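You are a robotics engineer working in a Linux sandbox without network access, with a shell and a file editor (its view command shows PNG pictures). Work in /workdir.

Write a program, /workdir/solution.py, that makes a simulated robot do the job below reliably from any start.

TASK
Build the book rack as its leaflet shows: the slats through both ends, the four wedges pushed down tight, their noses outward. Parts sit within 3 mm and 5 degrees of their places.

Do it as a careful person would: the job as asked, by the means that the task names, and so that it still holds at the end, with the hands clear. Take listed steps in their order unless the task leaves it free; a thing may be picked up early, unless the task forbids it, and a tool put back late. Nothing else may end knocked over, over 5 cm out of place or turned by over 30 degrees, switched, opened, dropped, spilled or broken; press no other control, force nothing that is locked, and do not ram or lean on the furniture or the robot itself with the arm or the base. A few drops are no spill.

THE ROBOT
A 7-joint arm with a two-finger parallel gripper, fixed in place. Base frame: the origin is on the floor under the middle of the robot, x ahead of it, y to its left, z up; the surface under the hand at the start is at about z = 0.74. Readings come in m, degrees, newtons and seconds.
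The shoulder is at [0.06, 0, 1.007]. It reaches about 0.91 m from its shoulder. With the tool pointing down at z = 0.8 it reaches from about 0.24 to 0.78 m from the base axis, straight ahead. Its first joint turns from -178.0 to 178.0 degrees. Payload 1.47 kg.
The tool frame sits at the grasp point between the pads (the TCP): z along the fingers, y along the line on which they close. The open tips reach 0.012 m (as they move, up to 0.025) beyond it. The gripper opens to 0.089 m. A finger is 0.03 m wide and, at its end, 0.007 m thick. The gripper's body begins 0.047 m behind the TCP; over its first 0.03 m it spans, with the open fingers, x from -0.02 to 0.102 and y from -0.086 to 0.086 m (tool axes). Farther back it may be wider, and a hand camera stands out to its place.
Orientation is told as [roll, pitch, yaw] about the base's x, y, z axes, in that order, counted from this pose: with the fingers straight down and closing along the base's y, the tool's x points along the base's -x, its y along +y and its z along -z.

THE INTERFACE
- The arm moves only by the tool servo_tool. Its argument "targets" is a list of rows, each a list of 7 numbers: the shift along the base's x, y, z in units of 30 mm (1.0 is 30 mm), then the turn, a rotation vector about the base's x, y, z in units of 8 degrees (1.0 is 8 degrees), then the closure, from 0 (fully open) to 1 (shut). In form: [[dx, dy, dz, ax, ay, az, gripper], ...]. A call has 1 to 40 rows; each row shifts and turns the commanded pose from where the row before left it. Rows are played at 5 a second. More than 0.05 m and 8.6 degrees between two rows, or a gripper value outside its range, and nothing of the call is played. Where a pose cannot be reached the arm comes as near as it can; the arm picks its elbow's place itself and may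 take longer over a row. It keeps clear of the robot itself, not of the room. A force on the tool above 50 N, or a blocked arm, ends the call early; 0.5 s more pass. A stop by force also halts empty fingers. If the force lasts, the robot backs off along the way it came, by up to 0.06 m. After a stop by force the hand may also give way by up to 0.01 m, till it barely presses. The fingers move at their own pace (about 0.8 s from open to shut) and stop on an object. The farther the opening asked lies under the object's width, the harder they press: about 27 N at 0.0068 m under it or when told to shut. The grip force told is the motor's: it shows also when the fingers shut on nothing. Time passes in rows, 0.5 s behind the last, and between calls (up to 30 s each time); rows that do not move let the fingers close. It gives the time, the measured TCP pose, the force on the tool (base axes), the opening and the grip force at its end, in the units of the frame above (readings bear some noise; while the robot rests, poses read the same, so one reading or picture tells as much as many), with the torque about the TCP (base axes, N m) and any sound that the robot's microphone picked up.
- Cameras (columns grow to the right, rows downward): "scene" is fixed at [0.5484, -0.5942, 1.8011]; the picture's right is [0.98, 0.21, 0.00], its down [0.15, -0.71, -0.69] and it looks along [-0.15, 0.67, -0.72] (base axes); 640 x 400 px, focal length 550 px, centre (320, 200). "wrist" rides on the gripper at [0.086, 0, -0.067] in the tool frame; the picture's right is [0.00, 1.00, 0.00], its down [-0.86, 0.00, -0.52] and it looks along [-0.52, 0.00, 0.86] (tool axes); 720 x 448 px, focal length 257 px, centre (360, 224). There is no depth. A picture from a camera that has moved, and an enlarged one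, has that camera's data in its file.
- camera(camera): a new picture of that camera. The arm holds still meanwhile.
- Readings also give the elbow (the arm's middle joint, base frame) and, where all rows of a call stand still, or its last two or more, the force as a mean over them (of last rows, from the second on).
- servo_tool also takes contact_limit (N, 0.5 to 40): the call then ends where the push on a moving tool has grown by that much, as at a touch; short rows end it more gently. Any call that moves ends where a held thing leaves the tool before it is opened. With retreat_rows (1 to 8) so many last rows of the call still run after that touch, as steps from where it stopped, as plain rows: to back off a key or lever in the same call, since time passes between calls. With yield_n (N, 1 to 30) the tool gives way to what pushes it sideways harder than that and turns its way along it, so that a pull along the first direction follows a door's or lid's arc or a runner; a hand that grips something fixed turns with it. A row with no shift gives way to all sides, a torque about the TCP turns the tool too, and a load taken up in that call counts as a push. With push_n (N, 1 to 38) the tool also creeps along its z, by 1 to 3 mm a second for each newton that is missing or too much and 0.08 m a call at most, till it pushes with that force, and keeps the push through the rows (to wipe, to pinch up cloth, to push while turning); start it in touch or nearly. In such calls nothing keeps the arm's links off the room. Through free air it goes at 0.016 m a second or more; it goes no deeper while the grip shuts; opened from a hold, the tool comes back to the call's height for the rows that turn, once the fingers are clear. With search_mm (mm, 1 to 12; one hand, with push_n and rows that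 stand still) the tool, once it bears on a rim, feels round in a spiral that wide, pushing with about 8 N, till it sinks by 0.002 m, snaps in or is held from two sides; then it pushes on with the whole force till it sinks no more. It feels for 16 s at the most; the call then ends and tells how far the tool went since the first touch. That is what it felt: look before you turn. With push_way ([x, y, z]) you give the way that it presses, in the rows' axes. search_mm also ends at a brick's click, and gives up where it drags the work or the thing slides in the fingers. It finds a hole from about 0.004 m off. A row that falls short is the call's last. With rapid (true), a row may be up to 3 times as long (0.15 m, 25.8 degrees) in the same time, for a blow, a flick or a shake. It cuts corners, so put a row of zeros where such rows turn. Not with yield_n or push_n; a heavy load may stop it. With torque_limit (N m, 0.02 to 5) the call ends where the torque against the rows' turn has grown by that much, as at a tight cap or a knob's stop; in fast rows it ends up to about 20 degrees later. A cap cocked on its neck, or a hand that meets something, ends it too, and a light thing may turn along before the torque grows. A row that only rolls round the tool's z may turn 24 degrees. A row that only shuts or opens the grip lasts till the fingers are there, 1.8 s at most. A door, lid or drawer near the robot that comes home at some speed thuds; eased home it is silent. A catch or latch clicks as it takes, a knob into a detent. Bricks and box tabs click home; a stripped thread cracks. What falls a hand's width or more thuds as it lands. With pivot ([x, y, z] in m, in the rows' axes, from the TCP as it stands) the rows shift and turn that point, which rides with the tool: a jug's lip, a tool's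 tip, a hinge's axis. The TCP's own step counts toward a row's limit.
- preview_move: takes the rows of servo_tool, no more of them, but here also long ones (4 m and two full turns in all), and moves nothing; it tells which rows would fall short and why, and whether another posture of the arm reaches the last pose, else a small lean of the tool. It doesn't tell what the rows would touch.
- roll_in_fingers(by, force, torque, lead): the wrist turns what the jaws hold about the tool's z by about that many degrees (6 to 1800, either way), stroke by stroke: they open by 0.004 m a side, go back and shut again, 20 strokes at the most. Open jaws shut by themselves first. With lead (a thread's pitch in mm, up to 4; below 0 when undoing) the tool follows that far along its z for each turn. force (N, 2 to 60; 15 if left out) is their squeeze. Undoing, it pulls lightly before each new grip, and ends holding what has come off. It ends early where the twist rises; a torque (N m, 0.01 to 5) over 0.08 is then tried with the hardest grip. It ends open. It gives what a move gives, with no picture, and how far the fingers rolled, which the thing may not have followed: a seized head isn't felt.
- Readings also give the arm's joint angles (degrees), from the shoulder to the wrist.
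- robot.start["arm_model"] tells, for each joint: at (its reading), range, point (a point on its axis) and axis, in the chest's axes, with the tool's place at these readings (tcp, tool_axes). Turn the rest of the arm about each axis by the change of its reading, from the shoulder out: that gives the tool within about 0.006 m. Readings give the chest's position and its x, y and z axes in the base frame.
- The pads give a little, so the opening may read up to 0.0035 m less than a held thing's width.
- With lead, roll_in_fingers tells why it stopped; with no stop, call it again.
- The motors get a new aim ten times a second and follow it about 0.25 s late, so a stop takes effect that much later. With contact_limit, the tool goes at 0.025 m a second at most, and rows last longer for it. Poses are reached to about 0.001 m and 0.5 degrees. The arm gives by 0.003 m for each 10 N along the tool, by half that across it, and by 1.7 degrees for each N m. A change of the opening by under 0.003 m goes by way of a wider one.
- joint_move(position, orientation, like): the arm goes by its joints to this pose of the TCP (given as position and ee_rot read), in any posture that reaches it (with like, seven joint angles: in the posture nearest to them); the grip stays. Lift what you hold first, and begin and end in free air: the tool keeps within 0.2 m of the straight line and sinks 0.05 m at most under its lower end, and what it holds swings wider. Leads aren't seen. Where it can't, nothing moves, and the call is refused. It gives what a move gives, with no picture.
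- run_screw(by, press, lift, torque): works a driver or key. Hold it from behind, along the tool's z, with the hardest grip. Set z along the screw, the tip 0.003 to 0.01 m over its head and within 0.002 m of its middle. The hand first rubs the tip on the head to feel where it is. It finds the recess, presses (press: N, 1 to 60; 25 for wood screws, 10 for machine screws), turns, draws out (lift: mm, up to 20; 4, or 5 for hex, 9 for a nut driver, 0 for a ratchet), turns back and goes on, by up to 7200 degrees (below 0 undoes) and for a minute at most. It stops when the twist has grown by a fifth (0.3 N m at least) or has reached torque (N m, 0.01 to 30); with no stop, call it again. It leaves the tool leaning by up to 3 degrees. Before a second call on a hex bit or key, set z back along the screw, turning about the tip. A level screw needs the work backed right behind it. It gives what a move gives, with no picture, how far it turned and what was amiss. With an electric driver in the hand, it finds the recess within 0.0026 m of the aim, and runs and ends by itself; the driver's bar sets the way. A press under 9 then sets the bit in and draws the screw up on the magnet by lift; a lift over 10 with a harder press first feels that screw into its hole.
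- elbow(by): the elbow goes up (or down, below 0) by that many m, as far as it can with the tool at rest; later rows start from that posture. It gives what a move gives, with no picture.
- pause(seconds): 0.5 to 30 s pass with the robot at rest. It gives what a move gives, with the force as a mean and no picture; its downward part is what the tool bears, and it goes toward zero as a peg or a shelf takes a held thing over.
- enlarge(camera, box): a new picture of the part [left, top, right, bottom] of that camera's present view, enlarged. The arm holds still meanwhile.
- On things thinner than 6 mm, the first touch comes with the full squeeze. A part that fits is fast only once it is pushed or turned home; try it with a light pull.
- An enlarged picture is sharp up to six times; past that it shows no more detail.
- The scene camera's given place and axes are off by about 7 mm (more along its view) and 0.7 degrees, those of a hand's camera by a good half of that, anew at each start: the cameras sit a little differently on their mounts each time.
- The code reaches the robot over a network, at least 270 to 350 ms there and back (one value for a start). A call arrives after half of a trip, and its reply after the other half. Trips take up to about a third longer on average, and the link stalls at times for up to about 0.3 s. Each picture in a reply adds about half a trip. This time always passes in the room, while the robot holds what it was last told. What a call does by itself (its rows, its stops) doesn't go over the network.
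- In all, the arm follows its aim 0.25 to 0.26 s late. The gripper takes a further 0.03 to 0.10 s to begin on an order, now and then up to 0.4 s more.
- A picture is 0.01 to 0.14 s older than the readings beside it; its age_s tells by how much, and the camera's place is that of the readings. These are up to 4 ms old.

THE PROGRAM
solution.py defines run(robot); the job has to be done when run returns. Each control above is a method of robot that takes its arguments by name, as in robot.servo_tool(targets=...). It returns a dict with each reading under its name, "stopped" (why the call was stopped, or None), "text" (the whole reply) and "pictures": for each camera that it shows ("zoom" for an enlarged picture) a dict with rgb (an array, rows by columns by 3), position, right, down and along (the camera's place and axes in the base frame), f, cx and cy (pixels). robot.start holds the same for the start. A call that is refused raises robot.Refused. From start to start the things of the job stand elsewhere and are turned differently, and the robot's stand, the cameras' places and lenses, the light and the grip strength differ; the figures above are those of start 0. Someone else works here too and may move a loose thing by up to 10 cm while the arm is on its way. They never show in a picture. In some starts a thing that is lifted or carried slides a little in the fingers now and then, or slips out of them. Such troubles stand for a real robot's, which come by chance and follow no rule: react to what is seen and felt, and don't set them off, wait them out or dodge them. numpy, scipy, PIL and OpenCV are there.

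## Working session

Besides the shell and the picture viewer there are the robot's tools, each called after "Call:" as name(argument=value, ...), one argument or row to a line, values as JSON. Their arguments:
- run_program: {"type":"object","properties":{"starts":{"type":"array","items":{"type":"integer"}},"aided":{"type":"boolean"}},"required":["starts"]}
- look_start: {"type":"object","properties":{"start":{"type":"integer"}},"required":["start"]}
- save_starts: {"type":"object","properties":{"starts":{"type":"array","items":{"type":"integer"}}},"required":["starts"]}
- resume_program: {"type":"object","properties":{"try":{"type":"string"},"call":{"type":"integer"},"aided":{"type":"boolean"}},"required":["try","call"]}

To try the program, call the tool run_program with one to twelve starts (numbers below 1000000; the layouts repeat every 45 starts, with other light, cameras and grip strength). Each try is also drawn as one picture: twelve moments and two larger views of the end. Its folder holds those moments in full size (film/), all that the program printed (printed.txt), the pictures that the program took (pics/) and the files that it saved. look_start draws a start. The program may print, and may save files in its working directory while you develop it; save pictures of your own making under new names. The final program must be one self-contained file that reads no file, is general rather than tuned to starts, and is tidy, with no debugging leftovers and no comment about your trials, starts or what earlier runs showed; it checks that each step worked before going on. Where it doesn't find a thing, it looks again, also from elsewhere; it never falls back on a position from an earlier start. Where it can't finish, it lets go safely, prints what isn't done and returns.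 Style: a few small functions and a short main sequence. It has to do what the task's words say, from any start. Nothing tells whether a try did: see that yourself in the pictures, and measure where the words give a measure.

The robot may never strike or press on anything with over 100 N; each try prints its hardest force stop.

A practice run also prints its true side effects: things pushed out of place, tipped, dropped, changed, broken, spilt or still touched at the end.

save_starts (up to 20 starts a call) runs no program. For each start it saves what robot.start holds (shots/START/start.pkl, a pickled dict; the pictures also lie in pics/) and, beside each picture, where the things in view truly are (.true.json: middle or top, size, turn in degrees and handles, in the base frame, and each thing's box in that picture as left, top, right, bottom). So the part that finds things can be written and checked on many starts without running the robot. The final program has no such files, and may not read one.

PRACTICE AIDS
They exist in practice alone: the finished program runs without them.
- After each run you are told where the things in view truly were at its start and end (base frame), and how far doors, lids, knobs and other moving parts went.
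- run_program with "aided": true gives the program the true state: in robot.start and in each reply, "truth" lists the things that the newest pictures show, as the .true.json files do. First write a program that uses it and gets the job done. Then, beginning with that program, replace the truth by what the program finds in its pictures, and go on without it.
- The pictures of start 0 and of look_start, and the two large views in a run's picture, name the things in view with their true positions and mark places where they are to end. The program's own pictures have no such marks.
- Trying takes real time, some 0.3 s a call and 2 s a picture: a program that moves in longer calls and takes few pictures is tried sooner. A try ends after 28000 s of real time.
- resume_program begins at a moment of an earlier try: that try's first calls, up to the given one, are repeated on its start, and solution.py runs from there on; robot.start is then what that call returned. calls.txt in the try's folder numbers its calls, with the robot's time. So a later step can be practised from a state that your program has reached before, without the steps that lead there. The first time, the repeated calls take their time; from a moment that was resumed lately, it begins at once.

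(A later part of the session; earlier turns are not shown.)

```bash
cd /workdir/dev; wc -l *.py; cat build.py; cat p1_shapes.py
```

```text
    3 build.py
  773 core.py
   72 exp.py
   57 lib0.py
   16 meas.py
  237 p1_shapes.py
  211 p2_vision.py
  118 p3_arm.py
  118 p4_survey.py
   89 p5_plan.py
   66 tabcal.py
   17 viz.py
 1777 total
import glob
src=''.join(open(f).read() for f in sorted(glob.glob('/workdir/dev/p[0-9]_*.py')))
open('/workdir/dev/core.py','w').write(src)
"""Build the wedged book rack in the leaflet's order: end, slats, wedges, end, wedges.

Parts are found by fitting their known shapes to the edges in wrist pictures.
Lengths are in metres, angles in degrees, poses are 4 x 4 matrices in the base frame.
"""
import cv2
import numpy as np
from scipy.optimize import least_squares
from scipy.spatial import ConvexHull, cKDTree
from scipy.spatial.transform import Rotation

TABLE = 0.74
MM = 0.001


# ---------------------------------------------------------------- poses

def pose(xyz=(0, 0, 0), roll=0, pitch=0, yaw=0):
    frame = np.eye(4)
    frame[:3, :3] = Rotation.from_euler("xyz", [roll, pitch, yaw], degrees=True).as_matrix()
    frame[:3, 3] = xyz
    return frame


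def shift(x=0, y=0, z=0):
    return pose((x, y, z))


def twist(six):
    """The small motion given by a shift and a rotation vector."""
    frame = pose(six[:3])
    frame[:3, :3] = Rotation.from_rotvec(six[3:], degrees=True).as_matrix()
    return frame


def untwist(frame):
    return np.r_[frame[:3, 3], Rotation.from_matrix(frame[:3, :3]).as_rotvec(degrees=True)]


def place(frame, points):
    return np.asarray(points) @ frame[:3, :3].T + frame[:3, 3]


def yaw_of(frame):
    return np.degrees(np.arctan2(frame[1, 0], frame[0, 0]))


def wrap(angle):
    return (angle + 180) % 360 - 180


def unit(vectors):
    return vectors / (np.linalg.norm(vectors, axis=-1, keepdims=True) + 1e-12)


inv = np.linalg.inv
norm = np.linalg.norm


# ---------------------------------------------------------------- shapes

SHARP, SMOOTH, OPENING, INLAY = range(4)


class Solid:
    """A union of convex pieces, each given by its corners."""

    def __init__(self, pieces):
        self.hulls = [ConvexHull(piece) for piece in pieces]
        self.planes = [np.unique(hull.equations.round(7), axis=0) for hull in self.hulls]
        self.corners = np.concatenate(pieces)

    def gap(self, points):
        """About how far each point is from the solid; negative inside."""
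        return np.min([(points @ p[:, :3].T + p[:, 3]).max(1) for p in self.planes], axis=0)

    def hides(self, eye, points):
        hidden = np.zeros(len(points), bool)
        for p in self.planes:
            rate = (points - eye) @ p[:, :3].T
            cross = -(p[:, :3] @ eye + p[:, 3]) / np.where(rate == 0, 1e-12, rate)
            enter = np.where(rate < 0, cross, 0).max(1)
            hidden |= enter < np.where(rate >= 0, cross, 1).min(1).clip(max=1)
        return hidden

    def filling(self, step):
        points = self.grid(step)
        return points[self.gap(points) < 0]

    def grid(self, step, margin=0.0):
        low, high = self.corners.min(0) - margin, self.corners.max(0) + margin
        axes = [np.linspace(a + MM, b - MM, int((b - a) / step) + 2) for a, b in zip(low, high)]
        return np.stack(np.meshgrid(*axes), -1).reshape(-1, 3)


class Shape(Solid):
    """A solid with its colours and with points along its edges and markings."""

    def __init__(self, name, pieces, colours, spacing, marks=(), lowest=-1.0):
        super().__init__(pieces)
        self.name, self.colours = name, colours
        rows = np.concatenate([edge_points(*edge, spacing) for edge in self.hull_edges()])
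        points, _, first, second, _ = rows[:, :15].reshape(-1, 5, 3).transpose(1, 0, 2)
        bare = [self.gap(points + 3e-4 * a - 1e-4 * unit(b - a * (a * b).sum(1)[:, None])) > 1e-4
                for a, b in ((first, second), (second, first))]
        rows = np.concatenate([rows[bare[0] & bare[1] & (points[:, 2] > lowest)]]
                              + [edge_points(*edge, spacing) for mark in marks for edge in mark])
        self.kind = rows[:, 15]
        self.points, self.along, self.first, self.second, self.inward = (
            rows[:, :15].reshape(-1, 5, 3).transpose(1, 0, 2))
        cloud = self.filling(0.003)
        self.cloud = cloud[cloud[:, 2] > lowest]
        self.middle = self.cloud.mean(0)

    def hull_edges(self):
        for hull in self.hulls:
            normals = hull.equations[:, :3]
            for i, neighbours in enumerate(hull.neighbors):
                for k, j in enumerate(neighbours):
                    bend = normals[i] @ normals[j]
                    if i < j and bend < 0.9999:
                        a, b = hull.points[np.delete(hull.simplices[i], k)]
                        yield (a, b, normals[i], normals[j], -normals[i] - normals[j],
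                               SHARP if bend < 0.7 else SMOOTH)


def edge_points(a, b, first, second, inward, kind, spacing):
    count = max(1, round(norm(b - a) / spacing))
    points = a + np.outer((np.arange(count) + 0.5) / count, b - a)
    return np.c_[points, np.tile(np.r_[unit(b - a), first, second, unit(inward), kind], (count, 1))]


def mark(outline, axis, level, kind):
    """The edges of a convex outline drawn on the face at that level of that axis."""
    corners = np.insert(outline[ConvexHull(outline).vertices], axis, level, axis=1)
    normal = np.eye(3)[axis] * np.sign(level)
    return [(a, b, normal, normal, corners.mean(0) - (a + b) / 2, kind)
            for a, b in zip(corners, np.roll(corners, 1, axis=0))]


def prism(outline, axis, low, high):
    return np.concatenate([np.insert(np.asarray(outline, float), axis, level, axis=1) for level in (low, high)])


def rectangle(a, b):
    return np.array([[u, v] for u in a for v in b], float)


def block(half_x, half_y, low, high):
    return prism(rectangle((-half_x, half_x), (-half_y, half_y)), 2, low, high)


def arc(centre, radius, angles):
    angles = np.radians(angles)
    return np.asarray(centre) + radius * np.c_[np.cos(angles), np.sin(angles)]


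END_HALF = 9 * MM           # half the thickness of an end
END_TOP = 124 * MM
MORTISE_Y, MORTISE_Z = 33 * MM, 45 * MM
SHOULDER, SLAT_TIP, SLAT_HALF = 80 * MM, 135 * MM, 6 * MM
HOLE_OUTER = 112.3 * MM     # the wall of a slat's hole on which the wedge bears
WEDGE_LENGTH = 64 * MM
HOLDER_HOLES = np.array([-82.5, -27.5, 27.5, 82.5]) * MM

WALNUT, CREAM, GREY, GREEN = [(0.47, 0.06)], [(0.28, 0.1)], [(0.15, -0.145)], [(0.0, 0.0)]
ORANGE, OAK = [(0.6, 0.26), (0.75, 0.36), (0.9, 0.46)], [(0.44, 0.37)]


def end_shape():
    """Origin on the table under the middle; x through the plate, z up."""
    hub, oval = np.array([0, 60]), np.array([1.04, 1])
    outlines = [rectangle((-67.4, 67.4), (8, 60)), arc((0, 0), 61, np.arange(-10, 191, 20)) * oval + hub]
    outlines += [arc(arc((0, 0), 50.1, [a])[0] * oval + hub, 15, a + np.arange(-60, 61, 20)) for a in range(0, 181, 20)]
    pieces = [prism(outline * MM, 0, -END_HALF, END_HALF) for outline in outlines]
    foot = np.array([(-44.8, 0.4), (44.8, 0.4), (44.8, 6.7), (12, 16.3), (-12, 16.3), (-44.8, 6.7)]) * MM
    pieces += [prism(foot, 1, side * 47.3 * MM, side * 64.7 * MM) for side in (-1, 1)]
    marks = []
    for face in (-1, 1):
        for a in range(20, 161, 20):
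            petal = np.r_[arc(arc(hub, 11.2, [a])[0], 1.1, [a - 97, a + 97]),
                          arc(arc(hub, 50, [a])[0], 6.1, a + np.linspace(-97, 97, 7))]
            marks.append(mark(petal * MM, 0, face * (END_HALF + 0.15 * MM), INLAY))
        for side in (-1, 1):
            mortise = rectangle((-15.2, 15.2), (-6.05, 6.05)) * MM + (side * MORTISE_Y, MORTISE_Z)
            marks.append(mark(mortise, 0, face * END_HALF, OPENING))
    return Shape("an end", pieces, WALNUT, 4 * MM, marks)


def slat_shape():
    """Origin in the middle; x along the slat, z through its thickness."""
    pieces = [block(SHOULDER, 0.021, -SLAT_HALF, SLAT_HALF)]
    marks = []
    for side in (-1, 1):
        pieces.append(np.r_[prism(rectangle((-15, 15), (-6, 6)) * MM, 0, side * 0.07, side * 0.125),
                            prism(rectangle((-10.3, 10.3), (-2, 2)) * MM, 0, side * 0.13, side * SLAT_TIP)])
        hole = rectangle((side * 0.096, side * HOLE_OUTER), (-6.5 * MM, 6.5 * MM))
        marks += [mark(hole, 2, face * SLAT_HALF, OPENING) for face in (-1, 1)]
    return Shape("a slat", pieces, ORANGE, 3 * MM, marks)


def wedge_shape(shown=1.0):
    """Origin at the top of the flat back; x towards the nose, z up. Only so much of its length shows."""
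    shank = np.array([(0, 0), (16.3, 0), (16.3, -17), (10.7, -62), (9.4, -63.8), (1.2, -63.8), (0, -62)]) * MM
    nose = arc((16.3, -8.4), 8.4, np.linspace(-90, 90, 10)) * MM
    pieces = [prism(outline, 1, -5.9 * MM, 5.9 * MM) for outline in (shank, nose)]
    return Shape("a wedge", pieces, CREAM, 1.5 * MM, lowest=-shown)


def holder_shape():
    """The bar in whose holes the wedges wait. Origin on its top; y along it."""
    marks = [mark(rectangle((-7, 7), (-6.5, 6.5)) * MM + (0, y), 2, 1e-6, OPENING) for y in HOLDER_HOLES]
    return Shape("the wedges' holder", [block(0.0192, 0.1068, -0.03, 0)], OAK, 4 * MM, marks)


def fingertip(opening):
    """How far the fingers reach beyond the TCP."""
    return 0.025 - 2.75 * (opening - 0.02) ** 2


def hand_solid(opening, camera=True):
    """Fingers, links, body and camera, in the tool frame."""
    tip, face = fingertip(opening), opening / 2
    pieces = [prism(rectangle((-0.021, 0.104 if camera else 0.025), (-0.045, 0.045)), 2, -0.047, -0.1),
              prism(rectangle((-0.075, 0.05), (-0.05, 0.05)), 2, -0.085, -0.3)]
    finger = np.array([(0, 0), (7.5, 0), (12, -18), (12, -50), (0, -50)]) * MM + (face, tip)
    links = np.r_[np.array([(3, -41), (14, -41), (43, -75)]) * MM + (face, tip), [(face + 0.043, -0.08), (0.005, -0.08)]]
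    for side in (-1, 1):
        pieces += [prism(finger * (side, 1), 0, -0.0155, 0.0155), prism(links * (side, 1), 0, -0.019, 0.019)]
    return Solid(pieces)


END, SLAT, WEDGE, WEDGE_HEAD = end_shape(), slat_shape(), wedge_shape(), wedge_shape(0.031)
HOLDER = holder_shape()
SLAT_BOARD = Shape("the slats' board", [block(0.09, 0.15, 0, 0.009)], GREY, 6 * MM)
RAILS = Shape("the rails", [block(0.075, 0.005, 0.009, 0.021) + (0, y, 0) for y in (-0.06, 0.06)], OAK, 6 * MM)
WEDGE_BOARD = Shape("the wedges' board", [block(0.1, 0.14, -0.039, -0.03) + (-0.062, 0.0175, 0)], GREY, 6 * MM)
```

```bash
cd /workdir/dev; cat p2_vision.py; cat p3_arm.py
```

```text
# ---------------------------------------------------------------- vision

def log_colour(rgb):
    return np.log(rgb.astype(np.float32) + 6)


def chroma(colour):
    return np.stack([colour[..., 0] - colour[..., 1], colour[..., 1] - colour[..., 2]], -1)


def table_tint(rgb):
    """The chroma of the green table top; all colours are told relative to it."""
    tints = chroma(log_colour(cv2.blur(rgb, (5, 5)))).reshape(-1, 2)
    return np.median(tints[(tints[:, 0] < -0.1) & (tints[:, 1] > 0)], axis=0)


def camera_pose(picture):
    frame = pose(picture["position"])
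    frame[:3, :3] = Rotation.from_matrix(np.c_[picture["right"], picture["down"], picture["along"]]).as_matrix()
    return frame


class Lens:
    """What is learnt about a camera: the error of its told pose, and its colour cast."""

    def __init__(self, tint):
        self.error, self.tint = np.eye(4), tint


class View:
    """A picture, with the (solid, pose) pairs that are known to stand in the way."""

    def __init__(self, picture, lens, tool=None, blockers=()):
        self.lens, self.tool, self.blockers = lens, tool, list(blockers)
        self.told = camera_pose(picture)
        self.rgb, self.f = picture["rgb"], picture["f"]
        self.centre = np.array([picture["cx"], picture["cy"]]) - 0.5

    @property
    def camera(self):
        return self.told @ self.lens.error

    def project(self, points):
        local = place(inv(self.camera), points)
        return self.f * local[..., :2] / local[..., 2:].clip(0.01) + self.centre

    def shows(self, points, border=4):
        pixels = self.project(points)
        shown = ((pixels > border) & (pixels < np.array(self.rgb.shape[1::-1]) - border)).all(1)
        for solid, frame in self.blockers:
            shown &= ~solid.hides(place(inv(frame), self.camera[:3, 3]), place(inv(frame), points))
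        return shown

    def mask(self, things):
        """An image that is 1 where one of those (solid, pose) pairs shows."""
        image = np.zeros(self.rgb.shape[:2], np.uint8)
        for solid, frame in things:
            for hull in solid.hulls:
                cv2.fillConvexPoly(image, cv2.convexHull(np.int32(self.project(place(frame, hull.points)).round())), 1)
        return np.float32(cv2.dilate(image, np.ones((5, 5))))

    def sample(self, image, points):
        """What an image of this view holds at an array of points; 0 outside it."""
        return cv2.remap(image, np.float32(self.project(points)), None, cv2.INTER_LINEAR)

    def likeness(self, colour, colours):
        """From 0 to 1: how well each colour agrees with one of those."""
        tint = chroma(colour) - self.lens.tint
        return np.max([np.exp(-((tint - c) ** 2).sum(-1) / (2 * 0.11 ** 2)) for c in colours], axis=0)


class Profiles:
    """The edge strength along short lines across each edge point of a shape that a view shows."""
    HALF = 12

    def __init__(self, shape, frame, view, reach, blockers):
        eye = place(inv(frame), view.camera[:3, 3])
        sight = unit(eye - shape.points)
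        facing = np.array([(sight * normal).sum(1) for normal in (shape.first, shape.second)])
        rim = (facing.max(0) > 0) & (facing.min(0) <= 0.02)
        inner = (facing.min(0) > 0.15) & (shape.kind != SMOOTH)
        chosen = np.flatnonzero((rim & (shape.kind <= SMOOTH)) | inner)
        chosen = chosen[~shape.hides(eye, shape.points[chosen] + 0.6 * MM * sight[chosen])]
        chosen = chosen[view.shows(place(frame, shape.points[chosen]))]
        for solid, other in blockers:
            local = inv(other) @ frame
            chosen = chosen[~solid.hides(place(local, eye), place(local, shape.points[chosen] + MM * sight[chosen]))]
        self.view, self.points = view, shape.points[chosen]
        self.pixels = view.project(place(frame, self.points))
        along, inward = (view.project(place(frame, self.points + 1e-4 * way[chosen])) - self.pixels
                         for way in (shape.along, shape.inward))
        self.normal = unit(along)[:, ::-1] * (1, -1)
        self.normal *= np.where((self.normal * inward).sum(1) > 0, -1, 1)[:, None]
        self.scale = view.f / max(place(inv(view.camera) @ frame, shape.middle)[2], 0.07)
        self.step = max(0.6, reach * self.scale / self.HALF)
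        self.rim, self.kind = rim[chosen], shape.kind[chosen]
        self.strength = self.measure(shape) if len(chosen) else np.zeros((0, 2 * self.HALF + 1))

    def measure(self, shape):
        image = cv2.GaussianBlur(self.view.rgb.astype(np.float32), (0, 0), 0.6 * self.step)
        out = self.normal[:, None] * (np.arange(-self.HALF - 2, self.HALF + 3) * self.step)[:, None]
        side = self.normal[:, None, ::-1] * (1, -1) * max(1.5, self.step)
        colour = np.mean([cv2.remap(image, np.float32(self.pixels[:, None] + out + k * side), None,
                                    cv2.INTER_LINEAR, borderMode=cv2.BORDER_REPLICATE) for k in (-1, 0, 1)], axis=0)
        logs = log_colour(colour)
        change = (colour[:, 3:-1] - colour[:, 1:-3]) / (6 + (colour[:, 4:] + colour[:, :-4]) / 2)
        light = change.mean(-1)
        strength = np.hypot(light, 2 * norm(change - light[..., None], axis=-1))
        like = self.view.likeness(logs, shape.colours)
        inside, outside = like[:, :-4], like[:, 4:]
        weight = np.where(self.rim[:, None], 0.1 + np.sqrt(inside) * (1 - 0.8 * outside),
                          0.1 + 0.6 * np.sqrt(np.maximum(inside, outside)))
        strength *= np.where(self.kind[:, None] == INLAY, light < 0, weight)
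        return strength / (strength + 0.1)

    def offsets(self, frame):
        """Where the points lie on their lines, in steps, with the shape at that pose."""
        return ((self.view.project(place(frame, self.points)) - self.pixels) * self.normal).sum(1) / self.step

    def peaks(self, near, width):
        """The strongest edge near those offsets, and how strong it is."""
        s = self.strength
        steps = np.arange(1 - self.HALF, self.HALF)
        summit = (s[:, 1:-1] >= s[:, :-2]) & (s[:, 1:-1] >= s[:, 2:])
        value = s[:, 1:-1] * summit * np.exp(-0.5 * ((steps - near[:, None]) / width) ** 2)
        rows, best = np.arange(len(s)), value.argmax(1)
        a, b, c = (1 / (1 - s[rows, best + k]) for k in range(3))
        return steps[best] + np.clip((a - c) / (2 * (a - 2 * b + c) - 1e-9), -0.5, 0.5), value[rows, best]


class Fit:
    """The pose, near a guess, at which a shape's edges best agree with some views.

    spread tells how far the guess may be off: in mm along, and in degrees about, the axes of `about`.
    score is the mean strength of the edges where the shape then has them.
    """

    def __init__(self, shape, guess, views, spread, about=None, blockers=()):
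        self.shape, self.guess = shape, guess
        self.about = guess if about is None else about
        self.spread = np.array(spread) * [MM, MM, MM, 1, 1, 1]
        self.off, self.score, self.lines = np.zeros(6), 0.0, []
        size = norm(place(inv(self.about) @ guess, shape.cloud[::7]), axis=1).mean()
        reach = 2.5 * max(self.spread[:3].max(), np.radians(self.spread[3:].max()) * size)
        share, random = 1.0, np.random.default_rng(0)
        for _ in range(6):
            self.lines = [Profiles(shape, self.pose, view, reach * share, blockers) for view in views]
            self.lines = [line for line in self.lines if len(line.points) >= 8]
            if not self.lines:
                return
            self.improve(share, random)
            share = max(share / 2.2, 0.8 * MM / reach)
        self.edges = [line.peaks(line.offsets(self.pose), 1.2 + 0.25 * MM * line.scale / line.step)
                      for line in self.lines]
        self.score = np.concatenate([value for _, value in self.edges]).mean()

    @property
    def pose(self):
        return self.posed(self.off)

    def posed(self, off):
        return self.about @ twist(off * self.spread) @ inv(self.about) @ self.guess

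    def improve(self, share, random):
        """A random search over the profiles, then weighted least squares on the nearest edges."""
        slope = np.concatenate([np.array([line.offsets(self.posed(self.off + 0.01 * axis)) * 100
                                          for axis in np.eye(6)]).T for line in self.lines])
        strength = np.pad(np.concatenate([line.strength for line in self.lines]), ((0, 0), (1, 1)))
        rows, step = np.arange(len(slope))[:, None], np.zeros(6)
        for scatter in share * np.array([1.0, 0.6, 0.35, 0.2]):
            trials = np.r_[[step], step + scatter * random.standard_normal((500, 6))]
            columns = np.rint(slope @ trials.T + Profiles.HALF + 1).astype(int).clip(0, 2 * Profiles.HALF + 2)
            step = trials[np.argmax(strength[rows, columns].mean(0) - 0.002 * ((self.off + trials) ** 2).sum(1))]
        splits = np.cumsum([len(line.points) for line in self.lines])[:-1]
        for width in (2.0, 1.5, 1.5):
            near = slope @ step
            found, value = np.concatenate([line.peaks(part, width) for line, part
                                           in zip(self.lines, np.split(near, splits))], axis=1)
            weighted = slope.T * 0.3 * value ** 2 / (1 + (found - near) ** 2)
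            step = np.linalg.solve(weighted @ slope + np.eye(6), weighted @ found - self.off)
        self.off = self.off + step


def best_fit(fits, least=0.33, enough=0.52):
    """The first of some fits that is good enough, else the best that will do, else None."""
    best = None
    for fit in fits:
        if fit.score > (best.score if best else least):
            best = fit
        if fit.score > enough:
            break
    return best


def calibrate(lens, fits):
    """Find the camera's error from single-view fits of one thing that was seen from several sides."""
    def residuals(x):
        lens.error = twist(x[:6] * scale)
        parts = [x[:6] / [5, 5, 8, 0.5, 0.5, 0.5], x[6:] / 20]
        for fit in fits:
            line, (found, value) = fit.lines[0], fit.edges[0]
            misses = (line.offsets(first @ twist(x[6:] * scale)) - found) * line.step / line.scale
            parts.append(misses / (0.3 * MM) * value * 4 / norm(value))
        return np.concatenate(parts)

    scale, first = np.array([MM, MM, MM, 1, 1, 1]), fits[0].pose
    x = least_squares(residuals, np.r_[untwist(lens.error) / scale, np.zeros(6)], loss="soft_l1", f_scale=0.5).x
    lens.error = twist(x[:6] * scale)
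    return first @ twist(x[6:] * scale)


# ---------------------------------------------------------------- the arm

DOWN = pose(pitch=180)
SHOULDER_AT = np.array([0.06, 0.0, 1.007])
FULL_OPENING = 0.089


class Trouble(Exception):
    """A step went wrong; looking again may mend it."""


def tool_pose(xyz, yaw, pitch=0, roll=0):
    """The fingers point down; yaw is the heading along which the wrist camera looks."""
    return pose(xyz, roll, pitch, yaw) @ DOWN


def bearing(points):
    return np.degrees(np.arctan2(points[..., 1] - SHOULDER_AT[1], points[..., 0] - SHOULDER_AT[0]))


def radius(points):
    return norm((points - SHOULDER_AT)[..., :2], axis=-1)


def wrist_turn(tool):
    """About what the last joint reads at that pose."""
    return wrap(bearing(tool[:3, 3]) - 180 - yaw_of(tool @ DOWN))


def coordinates(tool):
    """Place, yaw, pitch and roll of a tool pose, with the yaw wound as the wrist can reach it."""
    roll, pitch, _ = Rotation.from_matrix((tool @ DOWN)[:3, :3]).as_euler("xyz", degrees=True)
    return np.r_[tool[:3, 3], bearing(tool[:3, 3]) - 180 - wrist_turn(tool), pitch, roll]


def difference(goal, frame):
    """The shift, and the turn about the base's axes, that bring a frame to a goal."""
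    return np.r_[goal[:3, 3] - frame[:3, 3], untwist(goal @ inv(frame))[3:]]


def moved(frame, six):
    result = twist(six) @ frame
    result[:3, 3] = frame[:3, 3] + six[:3]
    return result


class Arm:
    def __init__(self, robot):
        self.robot, self.reading, self.closure = robot, robot.start, 0.0
        self.aim = self.tool
        picture = robot.start["pictures"]["wrist"]
        self.mount = inv(self.tool) @ camera_pose(picture)
        self.lens = Lens(table_tint(picture["rgb"]))

    @property
    def tool(self):
        return pose(self.reading["position"], *self.reading["ee_rot"]) @ DOWN

    @property
    def force(self):
        return np.array(self.reading["wrist_force"])

    def play(self, frames, **limits):
        """Pass through the frames; returns why that was cut short, or None."""
        rows = [[*map(float, difference(b, a) / ([0.03] * 3 + [8] * 3)), self.closure]
                for a, b in zip([self.aim] + frames, frames)]
        for first in range(0, len(rows), 40):
            self.reading = self.robot.servo_tool(targets=rows[first:first + 40], **limits)
            if self.reading["stopped"] or "out of reach" in self.reading["text"]:
                self.aim = self.tool
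                return self.reading["stopped"] or "out of reach"
        self.aim = frames[-1]
        return None

    def move(self, goal, speed=0.2, rest=0, **limits):
        """Go along a straight line, easing in and out."""
        start, end = coordinates(self.aim), coordinates(goal)
        count = int(np.ceil(1.57 * max(5 * norm(end[:3] - start[:3]) / speed, norm(end[3:] - start[3:]) / 8.3, 0.1)))
        shares = np.r_[(1 - np.cos(np.pi * np.arange(1, count + 1) / count)) / 2, np.ones(rest)]
        return self.play([tool_pose(c[:3], *c[3:]) for c in start + np.outer(shares, end - start)], **limits)

    def settle(self, goal, tolerance=0.3 * MM):
        """Take out what friction in the joints leaves between the tool and its goal."""
        for _ in range(5):
            error = difference(goal, self.tool)
            if norm(error[:3]) < tolerance and norm(error[3:]) < 0.2:
                return
            self.play([moved(self.aim, 0.8 * error)] * 2)

    def set_opening(self, opening):
        self.closure = float(np.clip(1 - opening / FULL_OPENING, 0, 1))
        self.play([self.aim] * 2)

    def view(self, picture):
        tool = camera_pose(picture) @ inv(self.mount)
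        return View(picture, self.lens, tool, [(hand_solid(self.reading["width"], camera=False), tool)])

    def wide_view(self):
        return self.view(self.robot.camera(camera="wrist")["pictures"]["wrist"])

    def close_view(self, points):
        """An enlarged picture of the part of the wrist camera's view that holds those points."""
        wide = self.robot.start["pictures"]["wrist"]
        size = np.array(wide["rgb"].shape[1::-1])
        local = place(inv(self.tool @ self.mount @ self.lens.error), points)
        pixels = np.clip(wide["f"] * local[:, :2] / local[:, 2:].clip(0.01) + size / 2, 0, size)
        half = size / 2 * np.clip((np.ptp(pixels, axis=0) / size).max() * 1.1, 1 / 6, 1)
        middle = np.clip((pixels.min(0) + pixels.max(0)) / 2, half, size - half)
        box = [int(round(edge)) for edge in np.r_[middle - half, middle + half]]
        return self.view(self.robot.enlarge(camera="wrist", box=box)["pictures"]["zoom"])

    def facing(self, target, distance, yaw, down, pitch=0):
        """The tool pose that has the camera so far from the target, looking so many degrees down at it."""
        tool = tool_pose(np.zeros(3), yaw, pitch)
        eye = target - distance * pose(pitch=down, yaw=yaw)[:3, 0]
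        return tool_pose(eye - (tool @ self.mount)[:3, 3], yaw, pitch)
```

```bash
cd /workdir/dev; cat p4_survey.py; cat p5_plan.py; cat exp.py
```

```text
# ---------------------------------------------------------------- the survey

CELL, PROBES = 0.004, 120
PLAN = np.stack(np.meshgrid(*[np.arange(-0.3, 0.95, CELL)] * 2, [0.0], indexing="ij"), -1)[:, :, 0]


def cells(points):
    index = np.rint((points[..., :2] - PLAN[0, 0, :2]) / CELL).astype(int).clip(0, len(PLAN) - 1)
    return index[..., 0], index[..., 1]


def stamped(plan, spots, offsets, layers=0):
    """By spot and offset, what a plan (or a stack of plans) holds at each offset from each spot."""
    stride = len(PLAN)
    steps = np.rint(offsets[:, :2] / CELL).astype(int) @ (stride, 1) + layers * stride ** 2
    return plan.take(np.ravel_multi_index(cells(spots), PLAN.shape[:2])[:, None] + steps, mode="clip")


def grown(plan, by):
    size = 2 * round(by / CELL) + 1
    return cv2.dilate(np.float32(plan), cv2.getStructuringElement(cv2.MORPH_ELLIPSE, (size, size)))


def distance_to(mask):
    return np.minimum(CELL * cv2.distanceTransform(np.uint8(~mask), cv2.DIST_L2, 5), 1)


def spanned(indices):
    """The convex part of the plan that those cells span."""
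    hull = cv2.convexHull(np.int32(indices)[:, ::-1].copy())
    return cv2.fillConvexPoly(np.zeros(PLAN.shape[:2], np.uint8), hull, 1) > 0


def relief(things):
    """How high above the table those (shape, pose) pairs stand in each cell."""
    height = np.zeros(PLAN.shape[:2])
    for shape, frame in things:
        points = place(frame, shape.cloud)
        np.maximum.at(height, cells(points), points[:, 2] + MM - TABLE)
    return height


def some(points, count):
    """A choice of those points that favours the outlying ones."""
    weights = ((points - points.mean(0))[:, :2] ** 2).sum(1)
    weights += 0.3 * weights.mean()
    return np.random.default_rng(0).choice(points, count, p=weights / weights.sum())


class Survey:
    """Views of the table from several places, and the things found in them so far."""

    def __init__(self, views):
        self.views, self.things = views, []
        self.colours = [log_colour(cv2.GaussianBlur(view.rgb, (3, 3), 0)) for view in views]
        like, seen = self.plans(GREEN, [TABLE])
        green = cv2.morphologyEx(np.uint8((like * seen).max(0)[0] > 0.35), cv2.MORPH_OPEN, np.ones((3, 3)))
        _, patches, stats, _ = cv2.connectedComponentsWithStats(green)
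        self.bare = (green > 0) & (stats[patches, cv2.CC_STAT_AREA] > 0.08 ** 2 / CELL ** 2)
        inner = np.argwhere(distance_to(~self.bare) > 0.02)
        if not len(inner):
            raise Trouble("the table is not to be seen")
        self.table = grown(spanned(inner), 0.02) > 0
        self.air = spanned(np.r_[inner, np.c_[cells(np.array([(-0.3, 0), (0, -0.3), (0.9, -0.3)]))]]) & ~self.table

    def plans(self, colours, heights):
        """By view, height and cell: how like those colours it looks, and whether it is seen at all."""
        plans = []
        for view, colour in zip(self.views, self.colours):
            image = np.dstack([view.likeness(colour, colours), 1 - view.mask(view.blockers + self.things)])
            plans.append([view.sample(np.float32(image), PLAN + (0, 0, z)) for z in heights])
        return np.moveaxis(plans, -1, 0)

    def guesses(self, shape, rests, turn=180):
        """Poses, the best first, in which a shape has its colour inside it and not beside it."""
        shell = shape.grid(0.004, 0.012)
        shell = shell[np.abs(shape.gap(shell) - 0.008) < 0.004]
        probes = []
        for rest in rests:
            inside, outside = place(rest, some(shape.cloud, PROBES)), place(rest, shell)
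            beside = np.abs(outside[:, 2] - inside[:, 2].mean()) < np.abs(inside[:, 2] - inside[:, 2].mean()).max()
            probes.append(np.r_[inside, some(outside[beside], PROBES)])
        heights = np.arange(np.min(probes, (0, 1))[2] + 0.004, np.max(probes, (0, 1))[2] + 0.004, 0.008)
        like, seen = self.plans(shape.colours, heights)
        shown = seen.sum(0) > 1.5
        volume = np.exp((np.log(like + 0.05) * seen).sum(0) / (seen.sum(0) + 1e-3)) * shown
        spots = PLAN[::2, ::2][(self.table & (grown(volume.max(0), 0.02) > 0.3))[::2, ::2]]
        rows = []
        for rest, points in zip(rests, probes):
            layers = np.abs(points[:, 2:] - heights).argmin(1)
            for yaw in range(0, turn, 6):
                total, count = (stamped(plan, spots, place(pose(yaw=yaw), points), layers).reshape(-1, 2, PROBES).sum(2)
                                for plan in (volume, shown))
                scores = total / (count + 0.15 * PROBES) @ (1, -0.7)
                rows += [(scores[k], spots[k], yaw, rest) for k in np.argsort(-scores)[:50]]
        rows.sort(key=lambda row: -row[0])
        for _ in range(4):
            if rows:
                _, spot, yaw, rest = rows[0]
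                yield pose(spot, yaw=yaw) @ rest
                rows = [row for row in rows if norm(row[1] - spot) > 0.02 or abs(wrap(360 / turn * (row[2] - yaw))) > 40]

    def find(self, shape, heights, spread):
        """The pose of one more thing of that shape, whose origin is at about one of those heights."""
        guesses = self.guesses(shape, [shift(z=TABLE + height) for height in heights])
        fit = best_fit(Fit(shape, guess, self.views, spread, blockers=self.things) for guess in guesses)
        if fit is None:
            raise Trouble(f"{shape.name} is not to be seen")
        self.things.append((shape, fit.pose))
        return self.things[-1][1]

    def heights(self, without=()):
        """How high it is in each cell without the things at those poses. What is unknown rises steeply."""
        unknown = ~(self.bare | self.air | (grown(relief(self.things), 0.016) > 0))
        rest = [thing for thing in self.things if not any(thing[1] is frame for frame in without)]
        return np.maximum(relief(rest), np.minimum(3 * distance_to(~unknown), 0.27))


# ---------------------------------------------------------------- where things go

def patch(x, y):
    """A lattice of points over a rectangle."""
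    xs, ys = (np.linspace(low, high, int((high - low) / 0.025) + 2) for low, high in (x, y))
    return np.array([(u, v, 0) for u in xs for v in ys])


# In the rack's frame, which is the first end's with x along the slats:
FLOOR = patch((-0.05, 0.284), (-0.066, 0.066))      # what the parts stand on
PATH = patch((-0.05, 0.322), (-0.066, 0.066))       # what the parts pass over
ROOM = patch((-0.165, 0.35), (-0.105, 0.105))       # what the hand passes over
STATIONS = [(x, y, heading) for x, heading in ((-0.035, 0), (0.09, 180), (0.213, 180)) for y in (-MORTISE_Y, MORTISE_Y)]
ZONE = {END: ROOM, SLAT: PATH}
SPARE = 0.006


def crowding(gap, wanted):
    """What a gap costs: nothing when it is as wide as wanted, and much when it is too narrow."""
    return np.clip(1 - gap / wanted, 0, 1) ** 2 + 1000 * np.clip(SPARE - gap, 0, None) / SPARE


def cheapest(spots, cost):
    """Of the poses at those spots, turned anyhow, the one that costs least; and that cost."""
    costs = np.array([cost(pose(yaw=yaw)) for yaw in range(0, 360, 6)])
    turn, spot = np.unravel_index(costs.argmin(), costs.shape)
    return pose(spots[spot] + (0, 0, TABLE), yaw=6 * turn), costs.min()


def gap_to(shape, frame):
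    return distance_to(relief([(shape, frame)]) > 0)


def in_the_way(shape, frame, rack):
    return gap_to(shape, frame)[cells(place(rack, ZONE[shape]))].min() < SPARE


def choose_site(survey, ends, slats):
    """Where to stand the first end, so that there is room to build and little has to be put aside."""
    fixed, spots = survey.heights(ends + slats), PLAN[::2, ::2][survey.table[::2, ::2]]
    spots = spots[radius(spots) < 0.72]
    needs = [(distance_to(fixed > 0), FLOOR, 0.03), (distance_to(fixed > 0.013), PATH, 0.02),
             (distance_to(fixed > 0.08), ROOM, 0.03), (distance_to(~survey.table), FLOOR, 0.07)]
    to_ends, to_slats = ([gap_to(shape, frame) for frame in frames] for shape, frames in ((END, ends), (SLAT, slats)))

    def cost(turn):
        def gap(plan, zone):
            return stamped(plan, spots, place(turn, zone)).min(1)

        total = sum(crowding(gap(plan, zone), wanted) for plan, zone, wanted in needs)
        total += np.min([2 * crowding(gap(plan, ROOM), 0.03).clip(max=1) for plan in to_ends], axis=0)
        for plan, slat in zip(to_slats, slats):
            total += 2 * crowding(gap(plan, PATH), 0.03).clip(max=1)
            total += np.clip((0.16 - norm((spots - slat[:3, 3])[:, :2], axis=1)) / 0.05, 0, 1)
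        for x, y, heading in STATIONS:
            points = spots + place(turn, (x, y, 0))
            slack = np.abs(wrap(yaw_of(turn) + heading - bearing(points)))
            total += crowding((slack - 6) * MM, 0.03) + crowding(0.71 - radius(points), 0.07)
        return total

    site, cost = cheapest(spots, cost)
    survey.cost = cost
    if cost > 100:
        raise Trouble("there is no room to build")
    return site


def choose_parking(survey, shape, frame, rack):
    """A level place for an end or a slat, clear of the site and of other things."""
    heights, spots = survey.heights([frame]), PLAN[::2, ::2][survey.table[::2, ::2]]
    spots = spots[(radius(spots) > 0.3) & (radius(spots) < 0.69)]
    site = grown(spanned(np.c_[cells(place(rack, ZONE[shape]))]), 0.008) > 0
    steps = (grown(heights, CELL) - heights > 0.003) | (heights > 0.014) | ~survey.table
    level, room = distance_to(steps | site), distance_to(heights > (0.015 if shape is END else 0.06))
    (left, near, bottom), (right, far, _) = shape.corners.min(0), shape.corners.max(0)
    footprint = patch((left, right), (near, far))

    def cost(turn):
        under = stamped(heights, spots, place(turn, footprint))
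        return (crowding(stamped(level, spots, place(turn, footprint)).min(1), 0.025) + 1000 * (np.ptp(under, 1) > 0.003)
                + 2 * crowding(room[cells(spots)] - 0.05, 0.09) + norm((spots - frame[:3, 3])[:, :2], axis=1))

    spot, cost = cheapest(spots, cost)
    survey.cost = cost
    if cost > 100:
        raise Trouble(f"there is no room to put {shape.name} aside")
    return shift(z=heights[cells(spot[:3, 3])] - bottom) @ spot
import sys,pickle,builtins
sys.path.insert(0,'/workdir/dev')
from core import *
import core,viz
_f=open('log.txt','w')
def print(*a): builtins.print(*a,file=_f,flush=True)
SC=np.array([1e3,1e3,1e3,1,1,1])
def fmt(x): return np.array2string(np.asarray(x),precision=2,suppress_small=True,max_line_width=200)
CAL=pickle.load(open('/workdir/dev/tabcal.pkl','rb'))
class DArm(Arm):
    n=0;ncall=0
    def __init__(s,robot,start):
        s.robot,s.reading,s.closure=robot,robot.start,0.0
        s.aim=s.tool
        s0=pickle.load(open(f'/workdir/shots/{start}/start.pkl','rb')); p=s0['pictures']['wrist']
        s.mount=inv(pose(s0['position'],*s0['ee_rot'])@DOWN)@camera_pose(p)
        s.lens=Lens(table_tint(s0['pictures']['scene']['rgb'])); x=CAL[start]; s.lens.error=twist(np.r_[x[:3],np.degrees(x[3:6])])
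        if 'pictures' not in robot.start or 'wrist' not in robot.start['pictures']: robot.start['pictures']=s0['pictures']
        s.truth0=robot.start.get('truth'); s.log=[]
    def play(s,frames,**k):
        r=super().play(frames,**k); d=s.reading
        print('t%.0f n%d'%(d['time_s'],len(frames)),'at',fmt(coordinates(s.tool)*SC),'err',fmt(difference(s.tool,frames[-1])*SC),'F',d['wrist_force'],d['ft_torque'],'w',d['width'],d['gripper_force'],r or '',k or '')
        if r or 'sound' in d['text'] or 'heard' in d['text']: print('   ',d['text'][:400].replace('\n',' | '))
        return r
    def view(s,p):
        v=super().view(p); s.log.append(dict(p,tool=v.tool,width=s.reading['width'])); return v
    def save(s): pickle.dump(s.log,open('log.pkl','wb'))
    def truth(s,name=None):
        r=s.robot.camera(camera='scene'); T=r.get('truth') or []
        for t in T:
            if t['name'] in('slat','rack end','wedge'): print('   truth',t['name'],t['centre'],t['yaw'],t['tilt'],t['foot_top_z'])
        return T
def fit(shape,guess,views,spread,label='',**k):
    f=Fit(shape,guess,views,spread,**k); DArm.n+=1
    print('fit',DArm.n,label,'score %.2f'%f.score,'off',fmt(untwist(inv(guess)@f.pose)*SC),'pose',fmt(f.pose[:3,3]*1e3),fmt(Rotation.from_matrix(f.pose[:3,:3]).as_euler('xyz',degrees=True)))
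    for k in range(len(f.lines)): cv2.imwrite('fit%03d_%d.png'%(DArm.n,k),viz.overlay(f,k,label=str(DArm.n)+label))
    return f
def up(frame,dz): return shift(z=dz)@frame
def travel(a,goal,z=0.98):
    if a.aim[2,3]<z: a.move(up(a.aim,z-a.aim[2,3]))
    a.move(up(goal,max(0,z-goal[2,3])))
    if goal[2,3]<z: a.move(goal)
def best(*tools): return min(tools,key=lambda t:abs(wrist_turn(t)))
def bare_tenon(view,slat):
    """How much of the tenon at the slat's +x end shows before the end's face."""
    xs=np.arange(.070,.124,.00025)
    pts=np.array([[(x,y,SLAT_HALF) for x in xs] for y in (-.012,-.010,-.008,.008,.010,.012)])
    px=view.project(place(slat,pts)).astype('f4')
    c=log_colour(cv2.remap(cv2.GaussianBlur(view.rgb.astype('f4'),(0,0),1),px,None,cv2.INTER_LINEAR).mean(0))
    d=(c[:-6]-c[6:])@[1.5,0,-.5]
    d*=view.shows(place(slat,pts[0]))[6:]
    return xs[3+d.argmax()]-SHOULDER,d.max()
def true_of(a,name,near):
    T=a.robot.camera(camera='scene')['truth']+a.robot.camera(camera='wrist')['truth']
    return min([t for t in T if t['name']==name],key=lambda t:norm(np.array(t['centre'][:2])-near[:2]))
DArm.quiet=False
_play=DArm.play
def _p(s,frames,**k):
    return Arm.play(s,frames,**k) if s.quiet else _play(s,frames,**k)
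DArm.play=_p
def settle(a,goal,tol=.0005,n=8):
    for i in range(n):
        e=difference(goal,a.tool)
        if norm(e[:3])<tol and norm(e[3:])<.4: break
        e[:3]*=.6; e[3:]*=(norm(e[3:])>=.4)
        a.play([moved(a.aim,e)])
def loosen(a,force):
    w=a.reading['width']; o=[]
    for under in (4,2.6,1.9,1.5,1.1,.8,.5):
        a.set_opening(w-under*MM); o.append(a.reading['gripper_force'])
        if a.reading['gripper_force']<force: break
    print('loosen',o)
```

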